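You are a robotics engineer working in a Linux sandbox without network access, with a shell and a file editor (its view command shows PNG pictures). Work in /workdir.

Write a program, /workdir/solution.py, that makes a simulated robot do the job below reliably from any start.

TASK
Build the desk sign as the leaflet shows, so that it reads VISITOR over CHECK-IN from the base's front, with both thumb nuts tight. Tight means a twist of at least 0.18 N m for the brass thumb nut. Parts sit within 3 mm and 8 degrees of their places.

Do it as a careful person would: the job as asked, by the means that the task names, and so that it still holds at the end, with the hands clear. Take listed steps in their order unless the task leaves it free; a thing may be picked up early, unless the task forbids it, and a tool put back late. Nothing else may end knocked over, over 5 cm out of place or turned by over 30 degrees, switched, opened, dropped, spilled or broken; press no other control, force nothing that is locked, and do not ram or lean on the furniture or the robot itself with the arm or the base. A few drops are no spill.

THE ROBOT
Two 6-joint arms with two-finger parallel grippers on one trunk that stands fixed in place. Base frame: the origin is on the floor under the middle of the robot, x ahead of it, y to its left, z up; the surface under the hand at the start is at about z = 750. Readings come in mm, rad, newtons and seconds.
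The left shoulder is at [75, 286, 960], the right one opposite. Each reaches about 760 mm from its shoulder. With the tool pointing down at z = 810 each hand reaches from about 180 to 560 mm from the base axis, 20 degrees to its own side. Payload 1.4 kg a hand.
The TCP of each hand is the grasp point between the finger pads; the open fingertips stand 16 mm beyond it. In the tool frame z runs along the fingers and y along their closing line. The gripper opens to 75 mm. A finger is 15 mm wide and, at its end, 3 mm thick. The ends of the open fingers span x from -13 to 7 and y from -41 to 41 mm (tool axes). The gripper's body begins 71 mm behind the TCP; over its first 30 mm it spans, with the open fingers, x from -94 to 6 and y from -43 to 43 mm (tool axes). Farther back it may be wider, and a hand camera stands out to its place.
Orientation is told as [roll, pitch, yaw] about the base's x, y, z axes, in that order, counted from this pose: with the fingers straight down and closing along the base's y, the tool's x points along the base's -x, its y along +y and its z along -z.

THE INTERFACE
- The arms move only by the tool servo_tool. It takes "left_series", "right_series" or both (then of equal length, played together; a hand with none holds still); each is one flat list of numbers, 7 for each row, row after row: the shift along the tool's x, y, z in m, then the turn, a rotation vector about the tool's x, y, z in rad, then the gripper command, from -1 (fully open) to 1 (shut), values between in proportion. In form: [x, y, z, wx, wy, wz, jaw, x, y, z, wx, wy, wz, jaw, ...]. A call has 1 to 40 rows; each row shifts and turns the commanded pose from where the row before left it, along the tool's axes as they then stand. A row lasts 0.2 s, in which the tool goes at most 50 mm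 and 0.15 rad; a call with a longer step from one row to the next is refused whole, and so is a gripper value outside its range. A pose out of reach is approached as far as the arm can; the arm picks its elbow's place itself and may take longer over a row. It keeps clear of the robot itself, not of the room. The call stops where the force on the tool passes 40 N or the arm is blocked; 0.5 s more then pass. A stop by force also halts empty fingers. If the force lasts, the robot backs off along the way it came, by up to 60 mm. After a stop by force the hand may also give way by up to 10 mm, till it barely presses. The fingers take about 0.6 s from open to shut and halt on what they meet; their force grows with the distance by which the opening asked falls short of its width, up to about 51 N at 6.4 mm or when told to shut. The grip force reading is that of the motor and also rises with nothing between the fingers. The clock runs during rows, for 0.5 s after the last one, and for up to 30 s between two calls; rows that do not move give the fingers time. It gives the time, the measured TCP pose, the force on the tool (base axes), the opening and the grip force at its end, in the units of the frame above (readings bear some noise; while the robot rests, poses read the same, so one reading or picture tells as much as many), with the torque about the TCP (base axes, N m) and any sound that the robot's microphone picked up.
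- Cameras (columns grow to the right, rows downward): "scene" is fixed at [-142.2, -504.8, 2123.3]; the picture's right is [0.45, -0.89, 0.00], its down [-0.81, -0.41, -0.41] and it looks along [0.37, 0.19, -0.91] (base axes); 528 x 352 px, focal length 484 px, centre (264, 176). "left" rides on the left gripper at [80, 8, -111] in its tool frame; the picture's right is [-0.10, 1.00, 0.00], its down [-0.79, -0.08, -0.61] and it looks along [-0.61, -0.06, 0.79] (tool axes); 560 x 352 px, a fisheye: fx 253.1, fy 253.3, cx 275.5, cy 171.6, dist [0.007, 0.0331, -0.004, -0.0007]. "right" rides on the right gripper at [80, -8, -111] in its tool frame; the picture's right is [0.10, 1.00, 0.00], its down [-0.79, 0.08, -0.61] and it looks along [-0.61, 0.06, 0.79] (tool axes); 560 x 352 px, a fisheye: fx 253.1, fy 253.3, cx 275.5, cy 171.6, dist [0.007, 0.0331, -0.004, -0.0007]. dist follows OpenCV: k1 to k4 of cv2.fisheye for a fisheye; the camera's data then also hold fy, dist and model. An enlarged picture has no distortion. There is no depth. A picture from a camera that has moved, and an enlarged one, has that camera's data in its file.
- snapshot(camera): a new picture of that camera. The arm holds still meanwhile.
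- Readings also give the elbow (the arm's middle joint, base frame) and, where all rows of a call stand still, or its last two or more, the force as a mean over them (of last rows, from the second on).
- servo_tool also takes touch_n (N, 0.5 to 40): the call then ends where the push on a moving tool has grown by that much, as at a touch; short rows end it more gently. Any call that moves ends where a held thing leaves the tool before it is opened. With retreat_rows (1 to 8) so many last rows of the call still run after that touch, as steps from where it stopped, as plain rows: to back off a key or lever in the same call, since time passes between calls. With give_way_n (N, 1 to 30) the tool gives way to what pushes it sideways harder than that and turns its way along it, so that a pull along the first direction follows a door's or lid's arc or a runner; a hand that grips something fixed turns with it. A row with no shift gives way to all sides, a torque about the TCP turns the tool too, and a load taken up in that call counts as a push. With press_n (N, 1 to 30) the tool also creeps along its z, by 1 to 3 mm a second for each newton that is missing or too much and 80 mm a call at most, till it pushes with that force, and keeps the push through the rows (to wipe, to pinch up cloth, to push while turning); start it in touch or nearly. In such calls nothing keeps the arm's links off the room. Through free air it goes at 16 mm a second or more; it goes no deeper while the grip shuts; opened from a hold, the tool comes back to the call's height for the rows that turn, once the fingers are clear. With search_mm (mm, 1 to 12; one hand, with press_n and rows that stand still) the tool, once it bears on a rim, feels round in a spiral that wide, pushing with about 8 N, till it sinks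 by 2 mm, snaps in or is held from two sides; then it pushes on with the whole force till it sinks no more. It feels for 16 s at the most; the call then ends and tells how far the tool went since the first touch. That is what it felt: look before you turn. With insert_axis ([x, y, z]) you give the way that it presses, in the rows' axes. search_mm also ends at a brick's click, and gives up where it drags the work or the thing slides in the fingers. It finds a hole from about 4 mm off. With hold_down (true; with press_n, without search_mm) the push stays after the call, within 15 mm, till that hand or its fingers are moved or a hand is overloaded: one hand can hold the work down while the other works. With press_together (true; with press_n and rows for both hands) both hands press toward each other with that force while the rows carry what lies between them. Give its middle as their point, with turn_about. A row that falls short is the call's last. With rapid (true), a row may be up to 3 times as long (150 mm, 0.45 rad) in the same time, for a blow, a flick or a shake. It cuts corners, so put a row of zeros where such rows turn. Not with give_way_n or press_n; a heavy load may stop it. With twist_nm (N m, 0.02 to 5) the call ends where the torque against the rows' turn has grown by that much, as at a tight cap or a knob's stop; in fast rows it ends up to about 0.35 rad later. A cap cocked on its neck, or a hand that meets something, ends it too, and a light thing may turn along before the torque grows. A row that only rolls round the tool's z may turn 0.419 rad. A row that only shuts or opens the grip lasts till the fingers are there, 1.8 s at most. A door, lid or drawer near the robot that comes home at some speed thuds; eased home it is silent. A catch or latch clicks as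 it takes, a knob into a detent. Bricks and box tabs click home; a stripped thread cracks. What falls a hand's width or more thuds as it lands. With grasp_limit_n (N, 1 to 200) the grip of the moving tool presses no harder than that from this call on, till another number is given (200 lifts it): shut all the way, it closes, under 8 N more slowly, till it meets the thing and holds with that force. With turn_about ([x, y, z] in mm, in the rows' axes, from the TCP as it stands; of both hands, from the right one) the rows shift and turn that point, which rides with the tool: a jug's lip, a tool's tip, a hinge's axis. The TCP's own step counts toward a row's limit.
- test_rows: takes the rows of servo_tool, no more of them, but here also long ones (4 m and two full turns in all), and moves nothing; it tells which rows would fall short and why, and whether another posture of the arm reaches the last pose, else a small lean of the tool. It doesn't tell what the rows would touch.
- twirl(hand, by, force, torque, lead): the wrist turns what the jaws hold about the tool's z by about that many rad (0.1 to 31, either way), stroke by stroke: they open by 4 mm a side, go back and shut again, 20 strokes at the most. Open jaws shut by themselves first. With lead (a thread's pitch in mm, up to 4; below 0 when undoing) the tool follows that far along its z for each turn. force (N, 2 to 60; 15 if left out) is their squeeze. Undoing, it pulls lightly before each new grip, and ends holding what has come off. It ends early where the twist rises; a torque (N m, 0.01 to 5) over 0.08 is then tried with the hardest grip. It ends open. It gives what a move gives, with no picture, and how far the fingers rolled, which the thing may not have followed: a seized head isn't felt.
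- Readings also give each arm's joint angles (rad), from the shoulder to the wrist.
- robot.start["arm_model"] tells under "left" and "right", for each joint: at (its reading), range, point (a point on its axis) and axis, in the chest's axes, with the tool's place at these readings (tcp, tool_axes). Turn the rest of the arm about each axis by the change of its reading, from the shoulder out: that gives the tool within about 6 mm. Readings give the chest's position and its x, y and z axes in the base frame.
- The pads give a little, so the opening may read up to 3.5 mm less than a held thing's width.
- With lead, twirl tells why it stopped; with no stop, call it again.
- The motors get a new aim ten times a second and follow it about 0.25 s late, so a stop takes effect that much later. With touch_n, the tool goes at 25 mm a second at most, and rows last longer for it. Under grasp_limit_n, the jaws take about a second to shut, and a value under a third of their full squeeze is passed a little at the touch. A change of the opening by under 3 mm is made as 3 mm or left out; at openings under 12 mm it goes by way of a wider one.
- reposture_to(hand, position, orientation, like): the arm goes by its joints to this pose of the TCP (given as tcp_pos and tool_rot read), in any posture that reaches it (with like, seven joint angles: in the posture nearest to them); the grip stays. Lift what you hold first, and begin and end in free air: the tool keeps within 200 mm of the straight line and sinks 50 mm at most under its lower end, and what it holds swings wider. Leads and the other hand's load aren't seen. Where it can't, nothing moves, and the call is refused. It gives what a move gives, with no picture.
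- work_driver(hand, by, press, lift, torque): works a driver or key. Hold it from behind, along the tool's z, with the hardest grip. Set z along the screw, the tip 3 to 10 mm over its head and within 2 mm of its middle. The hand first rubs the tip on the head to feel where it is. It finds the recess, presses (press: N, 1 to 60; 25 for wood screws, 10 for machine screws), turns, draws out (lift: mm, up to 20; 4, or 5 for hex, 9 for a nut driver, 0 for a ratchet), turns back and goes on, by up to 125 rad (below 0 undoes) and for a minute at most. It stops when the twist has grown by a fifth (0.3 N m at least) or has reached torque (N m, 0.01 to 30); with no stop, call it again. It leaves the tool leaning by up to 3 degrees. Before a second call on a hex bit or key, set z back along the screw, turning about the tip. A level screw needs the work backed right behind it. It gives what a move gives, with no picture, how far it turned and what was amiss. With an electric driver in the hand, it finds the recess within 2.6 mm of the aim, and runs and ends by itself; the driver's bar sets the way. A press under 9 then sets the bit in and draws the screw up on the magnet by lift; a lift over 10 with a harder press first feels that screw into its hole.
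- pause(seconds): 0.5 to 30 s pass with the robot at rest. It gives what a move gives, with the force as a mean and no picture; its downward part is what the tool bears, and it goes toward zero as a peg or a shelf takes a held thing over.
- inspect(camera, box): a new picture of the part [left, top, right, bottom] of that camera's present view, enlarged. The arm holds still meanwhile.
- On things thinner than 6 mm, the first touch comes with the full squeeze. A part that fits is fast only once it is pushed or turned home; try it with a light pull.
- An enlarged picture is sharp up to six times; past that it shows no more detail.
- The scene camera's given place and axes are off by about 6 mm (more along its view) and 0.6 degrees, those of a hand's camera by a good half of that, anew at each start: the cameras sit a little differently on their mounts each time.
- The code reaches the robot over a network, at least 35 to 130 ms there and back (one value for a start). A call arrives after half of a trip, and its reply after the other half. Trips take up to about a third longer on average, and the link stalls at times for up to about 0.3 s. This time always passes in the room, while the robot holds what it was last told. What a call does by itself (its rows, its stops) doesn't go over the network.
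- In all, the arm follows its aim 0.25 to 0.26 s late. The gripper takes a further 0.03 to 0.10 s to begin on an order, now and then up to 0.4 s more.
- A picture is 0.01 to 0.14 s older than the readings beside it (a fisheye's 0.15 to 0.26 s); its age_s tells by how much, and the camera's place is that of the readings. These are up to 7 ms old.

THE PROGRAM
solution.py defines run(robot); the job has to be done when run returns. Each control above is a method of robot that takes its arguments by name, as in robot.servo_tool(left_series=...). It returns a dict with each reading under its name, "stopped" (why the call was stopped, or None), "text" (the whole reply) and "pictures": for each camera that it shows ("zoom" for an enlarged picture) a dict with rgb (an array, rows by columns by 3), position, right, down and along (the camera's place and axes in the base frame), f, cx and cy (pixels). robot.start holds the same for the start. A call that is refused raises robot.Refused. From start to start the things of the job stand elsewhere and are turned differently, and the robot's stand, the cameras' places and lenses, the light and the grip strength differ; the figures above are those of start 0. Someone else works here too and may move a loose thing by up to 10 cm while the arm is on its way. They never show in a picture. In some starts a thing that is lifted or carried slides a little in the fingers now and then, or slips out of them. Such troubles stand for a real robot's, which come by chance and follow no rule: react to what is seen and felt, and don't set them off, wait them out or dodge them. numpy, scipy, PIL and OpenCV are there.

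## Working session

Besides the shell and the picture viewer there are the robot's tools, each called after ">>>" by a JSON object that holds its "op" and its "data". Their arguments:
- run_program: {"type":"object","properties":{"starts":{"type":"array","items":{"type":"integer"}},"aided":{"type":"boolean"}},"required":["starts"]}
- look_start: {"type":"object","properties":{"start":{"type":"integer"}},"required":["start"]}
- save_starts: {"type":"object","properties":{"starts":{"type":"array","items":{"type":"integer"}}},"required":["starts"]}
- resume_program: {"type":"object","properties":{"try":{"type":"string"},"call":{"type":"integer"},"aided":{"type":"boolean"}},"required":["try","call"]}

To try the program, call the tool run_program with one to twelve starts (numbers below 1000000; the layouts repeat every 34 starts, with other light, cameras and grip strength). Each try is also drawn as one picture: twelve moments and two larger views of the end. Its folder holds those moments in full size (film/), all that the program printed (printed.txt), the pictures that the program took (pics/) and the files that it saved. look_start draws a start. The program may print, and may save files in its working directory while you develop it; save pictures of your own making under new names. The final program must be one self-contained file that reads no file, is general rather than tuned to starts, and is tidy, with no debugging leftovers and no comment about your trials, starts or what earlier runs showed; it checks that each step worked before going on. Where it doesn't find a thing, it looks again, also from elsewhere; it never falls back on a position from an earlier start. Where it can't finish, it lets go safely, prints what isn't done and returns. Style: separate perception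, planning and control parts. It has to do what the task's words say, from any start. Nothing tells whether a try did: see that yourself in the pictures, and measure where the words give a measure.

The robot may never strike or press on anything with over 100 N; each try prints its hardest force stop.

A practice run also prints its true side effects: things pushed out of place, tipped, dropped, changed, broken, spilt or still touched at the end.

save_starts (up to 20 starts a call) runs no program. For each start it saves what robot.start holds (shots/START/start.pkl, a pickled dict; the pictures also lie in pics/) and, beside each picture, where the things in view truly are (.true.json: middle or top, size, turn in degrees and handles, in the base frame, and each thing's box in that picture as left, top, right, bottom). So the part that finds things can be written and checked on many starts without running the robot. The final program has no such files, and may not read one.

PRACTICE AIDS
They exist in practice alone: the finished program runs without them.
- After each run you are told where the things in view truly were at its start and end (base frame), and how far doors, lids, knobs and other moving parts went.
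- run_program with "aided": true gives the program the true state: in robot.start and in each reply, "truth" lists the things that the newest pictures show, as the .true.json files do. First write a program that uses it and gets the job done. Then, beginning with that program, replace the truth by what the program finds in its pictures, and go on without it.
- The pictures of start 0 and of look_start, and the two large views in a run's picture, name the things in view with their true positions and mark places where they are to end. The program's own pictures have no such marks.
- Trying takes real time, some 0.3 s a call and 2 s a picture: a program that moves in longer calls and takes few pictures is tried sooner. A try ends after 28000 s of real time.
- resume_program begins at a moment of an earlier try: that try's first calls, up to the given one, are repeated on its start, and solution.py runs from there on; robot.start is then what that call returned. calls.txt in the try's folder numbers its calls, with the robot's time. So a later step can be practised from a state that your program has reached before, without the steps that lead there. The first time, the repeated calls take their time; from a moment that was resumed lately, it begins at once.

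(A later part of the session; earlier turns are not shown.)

View /workdir/v/a.png

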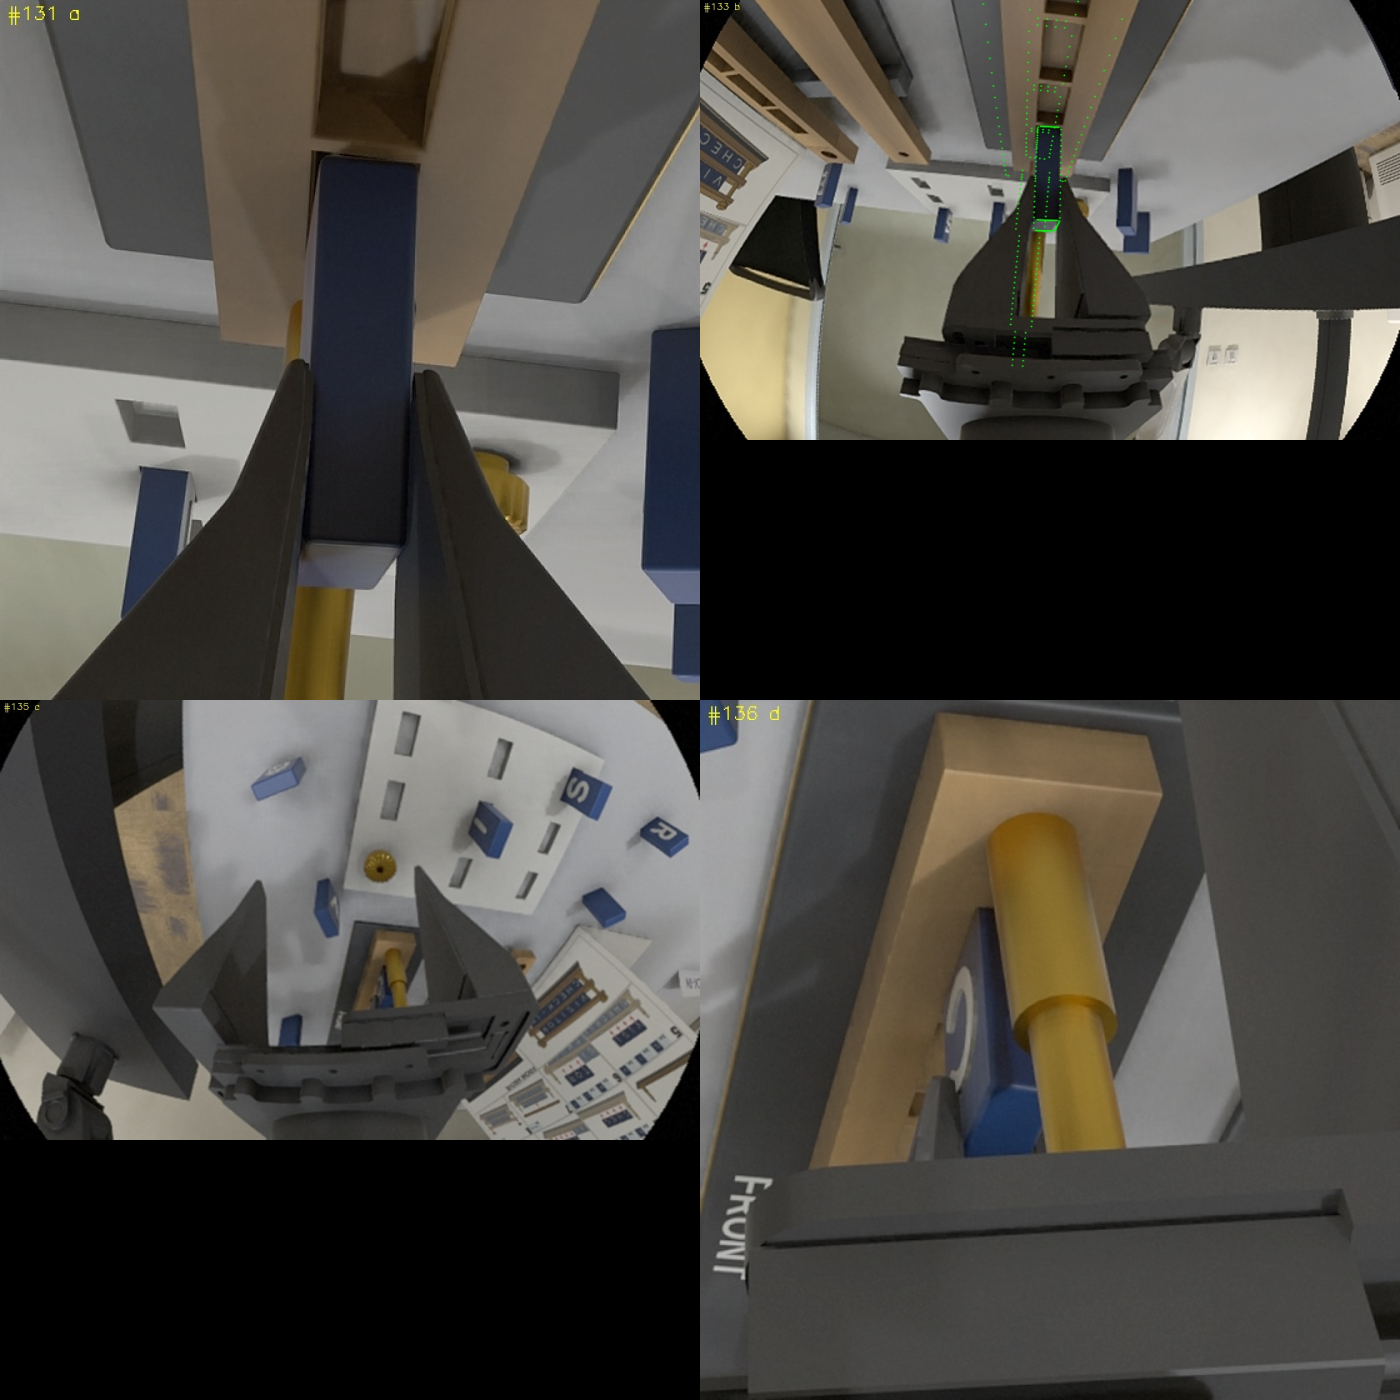

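View /workdir/v/b.png

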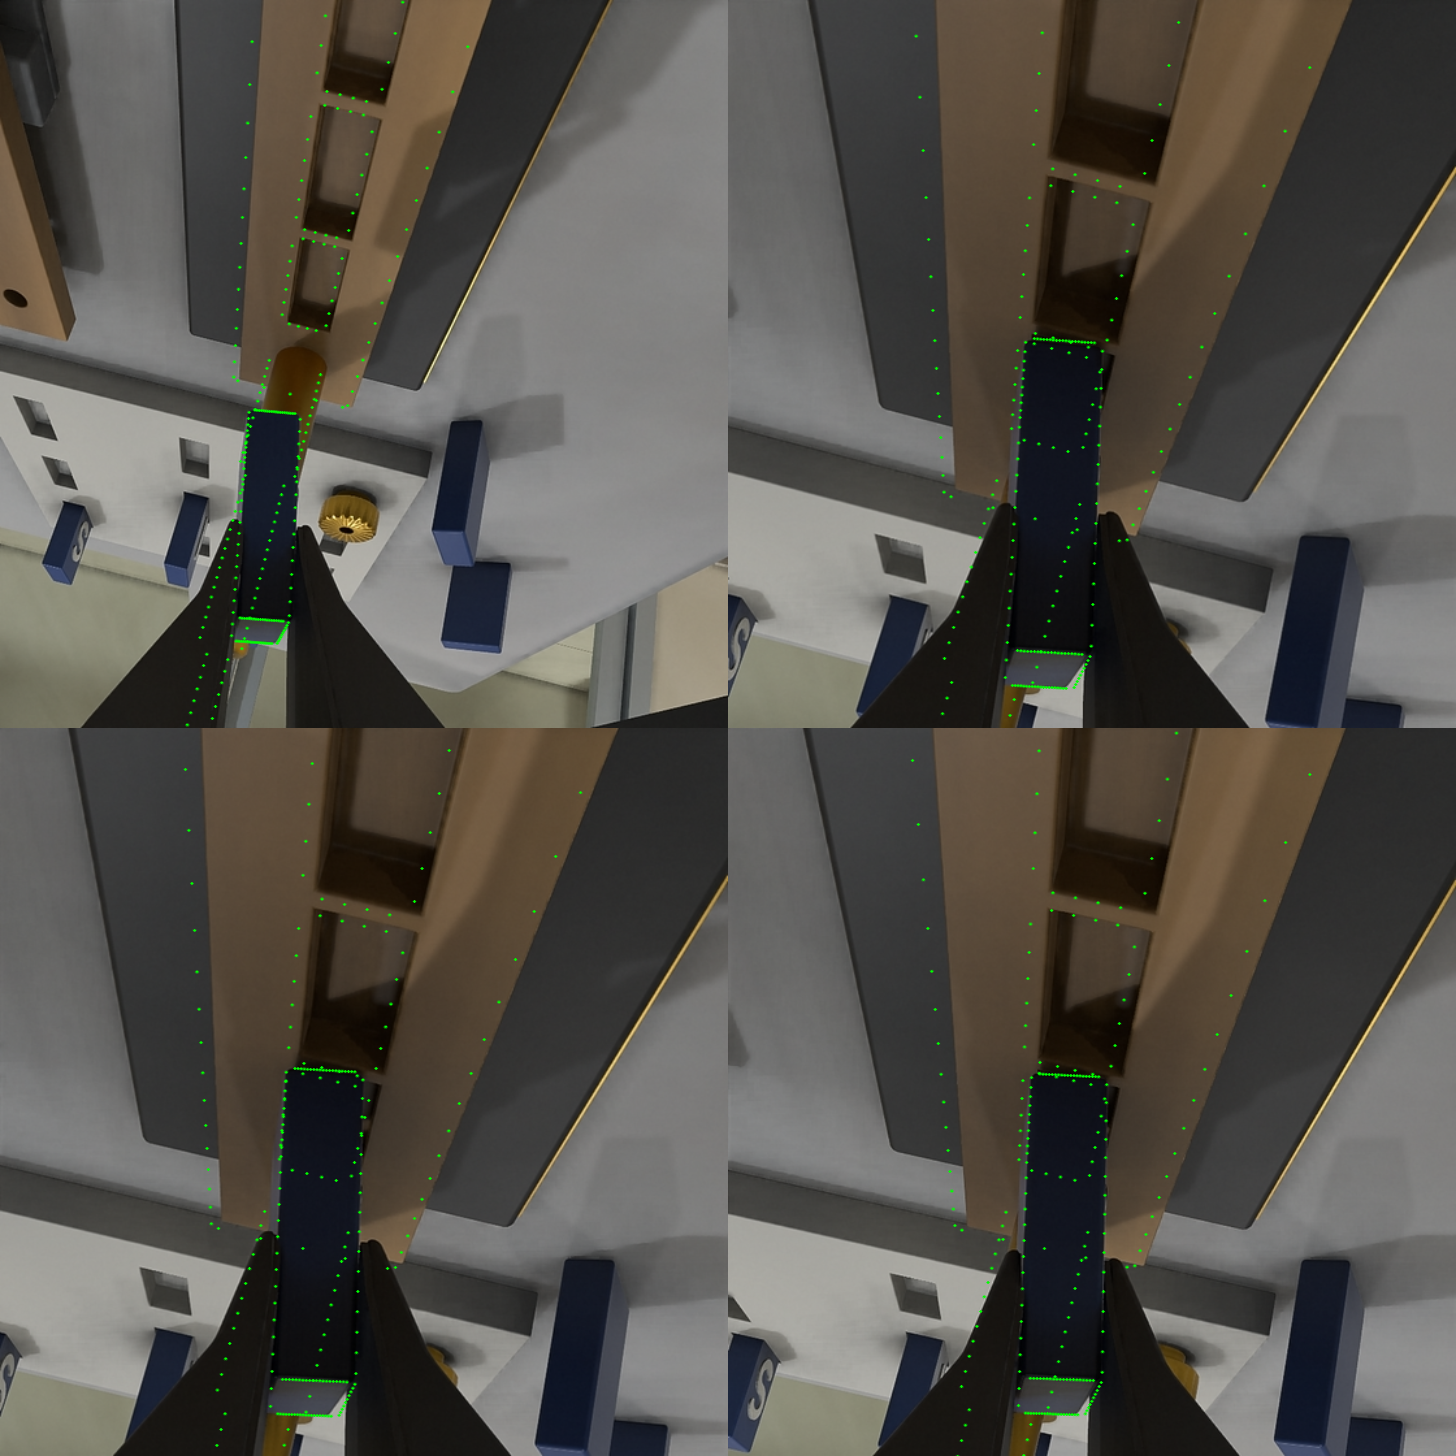

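```bash
cd /workdir; wc -l src/*.py; cat src/00_head.py src/10_geometry.py src/20_arm.py
```

```text
    26 src/00_head.py
   121 src/10_geometry.py
   151 src/20_arm.py
   317 src/30_shapes.py
   224 src/40_picture.py
   156 src/45_adjust.py
   312 src/50_find.py
    67 src/55_letters.py
   139 src/60_scene.py
   225 src/70_plan.py
   372 src/75_grasps.py
   228 src/80_hand.py
   262 src/85_skills.py
   208 src/90_worker.py
   189 src/95_job.py
  2997 total
"""Build the desk sign: VISITOR over CHECK-IN, both thumb nuts tight.

Parts: geometry and models, perception, planning, control, the job.
Lengths are in mm, angles in rad, poses are 4 x 4 matrices in the robot's base frame.
"""
import copy
import functools
import itertools
from collections import Counter, namedtuple

import cv2
import numpy as np
from scipy import ndimage
from scipy.sparse import coo_matrix
from scipy.sparse.csgraph import connected_components
from scipy.spatial import ConvexHull, cKDTree
from scipy.spatial.transform import Rotation


class Trouble(Exception):
    """A step didn't work out; `thing` is no longer where it was thought to be."""

    def __init__(self, message, thing=None):
        super().__init__(message)
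        self.thing = thing


# ======================================================================================
# Geometry
# ======================================================================================

DEG = np.pi / 180
UP = np.array([0.0, 0.0, 1.0])
FINGERS_DOWN = np.diag([-1.0, 1.0, -1.0])


def rot_x(angle):
    c, s = np.cos(angle), np.sin(angle)
    return np.array([[1, 0, 0], [0, c, -s], [0, s, c]])


def rot_y(angle):
    c, s = np.cos(angle), np.sin(angle)
    return np.array([[c, 0, s], [0, 1, 0], [-s, 0, c]])


def rot_z(angle):
    c, s = np.cos(angle), np.sin(angle)
    return np.array([[c, -s, 0], [s, c, 0], [0, 0, 1]])


def rotation(vector):
    return cv2.Rodrigues(np.array(vector, float))[0]


def rotation_vector(matrix):
    return Rotation.from_matrix(matrix[:3, :3]).as_rotvec()


def frame(axes=None, origin=(0, 0, 0)):
    pose = np.eye(4)
    if axes is not None:
        pose[:3, :3] = axes
    pose[:3, 3] = origin
    return pose


def shift(x, y, z):
    return frame(None, (x, y, z))


def inverse(pose):
    return frame(pose[:3, :3].T, -pose[:3, :3].T @ pose[:3, 3])


def transform(pose, points):
    return np.asarray(points, float) @ pose[:3, :3].T + pose[:3, 3]


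def twist_frame(twist):
    return frame(rotation(twist[:3]), twist[3:])


def nudged(pose, twist):
    """The pose turned about its own origin and shifted, both along the base's axes."""
    return frame(rotation(twist[:3]) @ pose[:3, :3], pose[:3, 3] + twist[3:])


def difference(start, goal):
    """The twist by which `start` has to be nudged to become `goal`."""
    return np.r_[rotation_vector(goal[:3, :3] @ start[:3, :3].T), goal[:3, 3] - start[:3, 3]]


def raised(pose, height):
    return shift(0, 0, height) @ pose


def heading(vector):
    return np.arctan2(vector[1], vector[0])


def unit(vectors):
    return vectors / np.maximum(np.linalg.norm(vectors, axis=-1, keepdims=True), 1e-12)


def tool_down(position, yaw, pitch=0.0, roll=0.0):
    return frame(rot_z(yaw) @ rot_y(pitch) @ rot_x(roll) @ FINGERS_DOWN, position)


def box_corners(low, high):
    return np.array(list(itertools.product(*zip(low, high))), float)


def circle(radius, height, count, centre=(0, 0)):
    angles = (np.arange(count) + 0.5) * 2 * np.pi / count
    return np.c_[centre[0] + radius * np.cos(angles), centre[1] + radius * np.sin(angles),
                 np.full(count, float(height))]


class Solid:
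    """A convex body, given by its corners."""

    def __init__(self, corners):
        self.corners = np.array(corners, float)
        self.planes = np.unique(ConvexHull(self.corners).equations.round(5), axis=0)

    @classmethod
    def box(cls, low, high):
        return cls(box_corners(low, high))

    @classmethod
    def cylinder(cls, radius, bottom, top, centre=(0, 0)):
        return cls(np.r_[circle(radius, bottom, 12, centre), circle(radius, top, 12, centre)])

    def distance(self, points):
        """How far points lie outside the nearest face's plane; negative inside."""
        return (points @ self.planes[:, :3].T + self.planes[:, 3]).max(axis=-1)

    def hides(self, eye, points, margin=0.0):
        """Which sight lines from the eye to the points pass through the body."""
        outside = self.planes[:, :3] @ eye + self.planes[:, 3] - margin
        rate = (points - eye) @ self.planes[:, :3].T
        crossing = -outside / np.where(np.abs(rate) < 1e-9, 1e-9, rate)
        enters = np.where(rate <= -1e-9, crossing, 0).max(axis=-1)
        leaves = np.where(rate > -1e-9, crossing, 1).min(axis=-1)
        return enters < np.minimum(leaves, 1)


# ======================================================================================
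# Models: the arms
# ======================================================================================

SIZES = np.array([264.0, 252.24, 44.0, 0.0, 166.3])  # upper arm, forearm, from wrist to TCP
WRIST_LINK, ELBOW_BEND = 74.0, 1.811
JOINT_LOW = np.array([-2.2, -1.536, 0.035, -1.536, -1.536, -2.059])
JOINT_HIGH = np.array([2.2, 2.059, 3.054, 1.536, 1.536, 2.059])
HOME = np.array([0.0, 0.44, 1.44, 1.26, 0.0, 0.0])
MAX_GAP = 75.0


class Arm:
    """Kinematics of one arm, and how its true pose departs from the one that is read.

    Joints: azimuth, shoulder, elbow, wrist pitch, wrist roll, spin. The errors are joint
    offsets, the foot's tilt and the TCP's error at HOME, the camera's mount, sag under gravity,
    backlash and link sizes. The readings are zeroed at HOME by a shift of the whole arm.
    """

    OFFSET, FOOT, MOUNT, SAG, PLAY, SIZE = (slice(0, 6), slice(6, 12), slice(12, 18), slice(18, 24),
                                            slice(24, 30), slice(30, 35))
    UNITS = np.repeat([DEG, 1.0, DEG, 1.0, DEG, 1.0], [9, 3, 3, 3, 12, 5])
    TYPICAL = UNITS * np.r_[(0, 0.5, 0, -0.5, 0, 0), (0.1, -0.95, 0, -0.3, 0.3, 1.5), np.zeros(6),
                            (0.32, 0, 0.07, 0.13, 0.7, -0.6), (-0.15, -0.06, -0.03, -0.05, -0.09, -0.07),
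                            (1.2, 0.4, 0.6, 0, -1.9)]
    SPREAD = UNITS * np.r_[(0.5, 0.25, 0.45, 2.5, 2.0, 2.3), (0.25, 0.4, 0.2, 0.8, 0.8, 1.0),
                           (0.22, 0.24, 0.16, 2.2, 2.2, 4.3), (0.08, 0.25, 0.03, 0.06, 0.06, 0.2),
                           [0.025] * 6, (0.7, 0.7, 0.8, 0.6, 0.6)]

    def __init__(self, side, mount):
        self.side, self.mount = side, mount
        self.foot = np.array([60.0, -300.0 if side == "right" else 300.0, 960.0])
        self.assume(self.TYPICAL)

    def assume(self, errors):
        """Take these to be the arm's errors."""
        self.errors, self.sizes, self.zeroing = errors, SIZES + errors[self.SIZE], np.zeros(3)
        self.true_mount = self.mount @ twist_frame(errors[self.MOUNT])
        self.footing = frame(rotation(errors[self.FOOT][:3]), self.foot) @ shift(*-self.foot)
        self.zeroing = (self.forward(HOME) - self.true_tool(HOME))[:3, 3] + errors[self.FOOT][3:]
        self.footing = shift(*self.zeroing) @ self.footing
        return self

    def carry(self, motion):
        """Change the errors so that the true poses follow a rigid motion of the room."""
        errors = self.errors.copy()
        errors[self.FOOT] = np.r_[rotation_vector(motion @ self.footing),
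                                  (motion @ self.true_tool(HOME) - self.forward(HOME))[:3, 3]]
        self.assume(errors)

    @staticmethod
    def _slopes(joints):
        """How far the upper arm, the forearm and the wrist link point below the level."""
        return np.cumsum(joints[1:4]) - [np.pi / 2, ELBOW_BEND, np.pi / 2]

    def skeleton(self, joints, sizes=SIZES):
        """Places of the shoulder, the elbow and the two wrist joints."""
        slopes = self._slopes(joints)
        links = np.array([*sizes[:2], WRIST_LINK])
        out = 20 + np.r_[0, np.cumsum(links * np.cos(slopes))]
        down = np.r_[0, np.cumsum(links * np.sin(slopes))]
        return self.foot + np.c_[out * np.cos(joints[0]), out * np.sin(joints[0]), -down]

    def forward(self, joints, sizes=SIZES):
        pitch = self._slopes(joints)[2] - np.pi / 2
        axes = tool_down((0, 0, 0), joints[0], pitch, joints[4])[:3, :3] @ rot_z(joints[5])
        return frame(axes, self.skeleton(joints, sizes)[3] + axes @ sizes[2:])

    def backward(self, poses, sizes=SIZES):
        """Joints for read poses, regardless of their ranges; NaN where they are too far."""
        axes, (upper, fore) = poses[..., :3, :3], sizes[:2]
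        x, y, z = np.moveaxis(poses[..., :3, 3] - axes @ sizes[2:] - self.foot, -1, 0)
        azimuth = np.arctan2(y, x)
        cos, sin = np.cos(azimuth)[..., None], np.sin(azimuth)[..., None]
        ahead = cos * axes[..., 0, :] + sin * axes[..., 1, :]
        aside = cos * axes[..., 1, :] - sin * axes[..., 0, :]
        pitch = np.arctan2(-ahead[..., 2], -axes[..., 2, 2])
        roll, spin = np.arcsin(np.clip(aside[..., 2], -1, 1)), np.arctan2(aside[..., 0], aside[..., 1])
        out, down = np.hypot(x, y) - 20 + WRIST_LINK * np.sin(pitch), -z - WRIST_LINK * np.cos(pitch)
        cosine = (out**2 + down**2 - upper**2 - fore**2) / (2 * upper * fore)
        bend = np.arccos(np.where(np.abs(cosine) > 1, np.nan, cosine))
        shoulder = np.pi / 2 + np.arctan2(down, out) - np.arctan2(fore * np.sin(bend), upper + fore * cosine)
        elbow = bend - np.pi / 2 + ELBOW_BEND
        return np.stack([azimuth, shoulder, elbow, pitch + np.pi - shoulder - elbow, roll, spin], -1)

    def point_rates(self, joints, point):
        """How fast a point of the tool moves with each joint."""
        places = [transform(self.forward(joints + step), point) for step in np.eye(7, 6) * 1e-4]
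        return (np.array(places[:6]) - places[6]) / 1e-4

    def _stretch(self, joints):
        """The elbow's bend, and the zeroing's part along the arm as a share of its length."""
        along = self.zeroing[0] * np.cos(joints[..., 0]) + self.zeroing[1] * np.sin(joints[..., 0])
        return joints[..., 2] + np.pi / 2 - ELBOW_BEND, np.abs(along) / SIZES[:2].sum()

    def room(self, joints):
        """How far the joints are from the nearest end of range, or from too straight an elbow."""
        bend, share = self._stretch(joints)
        return np.minimum(np.minimum(joints - JOINT_LOW, JOINT_HIGH - joints).min(-1),
                          bend - np.maximum(0.14, np.sqrt(6 * share)))

    def _bending(self, joints, preload):
        """How far the joints truly lie beyond their readings. The zeroing acts through the
        elbow, and so falls short where that is nearly straight."""
        slopes = self._slopes(joints)
        upper, fore, hand = np.cos(slopes) * [1, 1, np.cos(joints[4])]
        sideways = np.sin(slopes[2]) * np.sin(joints[4])
        loads = self.errors[self.SAG] * [upper, fore, hand, fore, hand, sideways]
        bend, share = self._stretch(joints)
        short = 2 * np.arccos(np.cos(bend / 2) * np.cos(share / np.sin(max(bend, 0.2) / 2))) - abs(bend)
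        sag = np.array([0, loads[:3].sum() - 0.49 * short, loads[3] + short, loads[4] - 0.51 * short, loads[5], 0])
        return self.errors[self.OFFSET] + sag + self.errors[self.PLAY] * preload

    def true_tool(self, joints, preload=0.0):
        return self.footing @ self.forward(joints + self._bending(joints, preload), self.sizes)

    def true_camera(self, joints, preload=0.0):
        return self.true_tool(joints, preload) @ self.true_mount

    def camera_response(self, joints, preload):
        """The camera's twist, in its own axes, for one spread of each error."""
        back = inverse(self.true_camera(joints, preload))
        moved = [back @ copy.copy(self).assume(self.errors + step).true_camera(joints, preload)
                 for step in np.diag(self.SPREAD) * 0.01]
        return np.array([np.r_[rotation_vector(m), m[:3, 3]] for m in moved]).T / 0.01

    def _true_joints(self, tools):
        return self.backward(inverse(self.footing) @ tools, self.sizes)

    def rough_joints(self, tools):
        """About the joint readings at which the tool truly has these poses."""
        return self._true_joints(tools) - self.errors[self.OFFSET]

    def joints_for(self, tool, preload=0.0, margin=0.03):
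        """Joint readings at which the tool truly has this pose; None if out of reach."""
        bent = self._true_joints(tool)
        if np.isnan(bent).any():
            return None
        joints = bent - self.errors[self.OFFSET]
        for _ in range(8):
            joints, before = bent - self._bending(joints, preload), joints
            if np.abs(joints - before).max() < 0.003:
                break
        return joints if self.room(joints) > margin else None


def preload_of(command, joints):
    """To which side of its backlash each joint is driven, from -1 to 1."""
    return np.clip((command - joints) / 0.0015, -1, 1)
```

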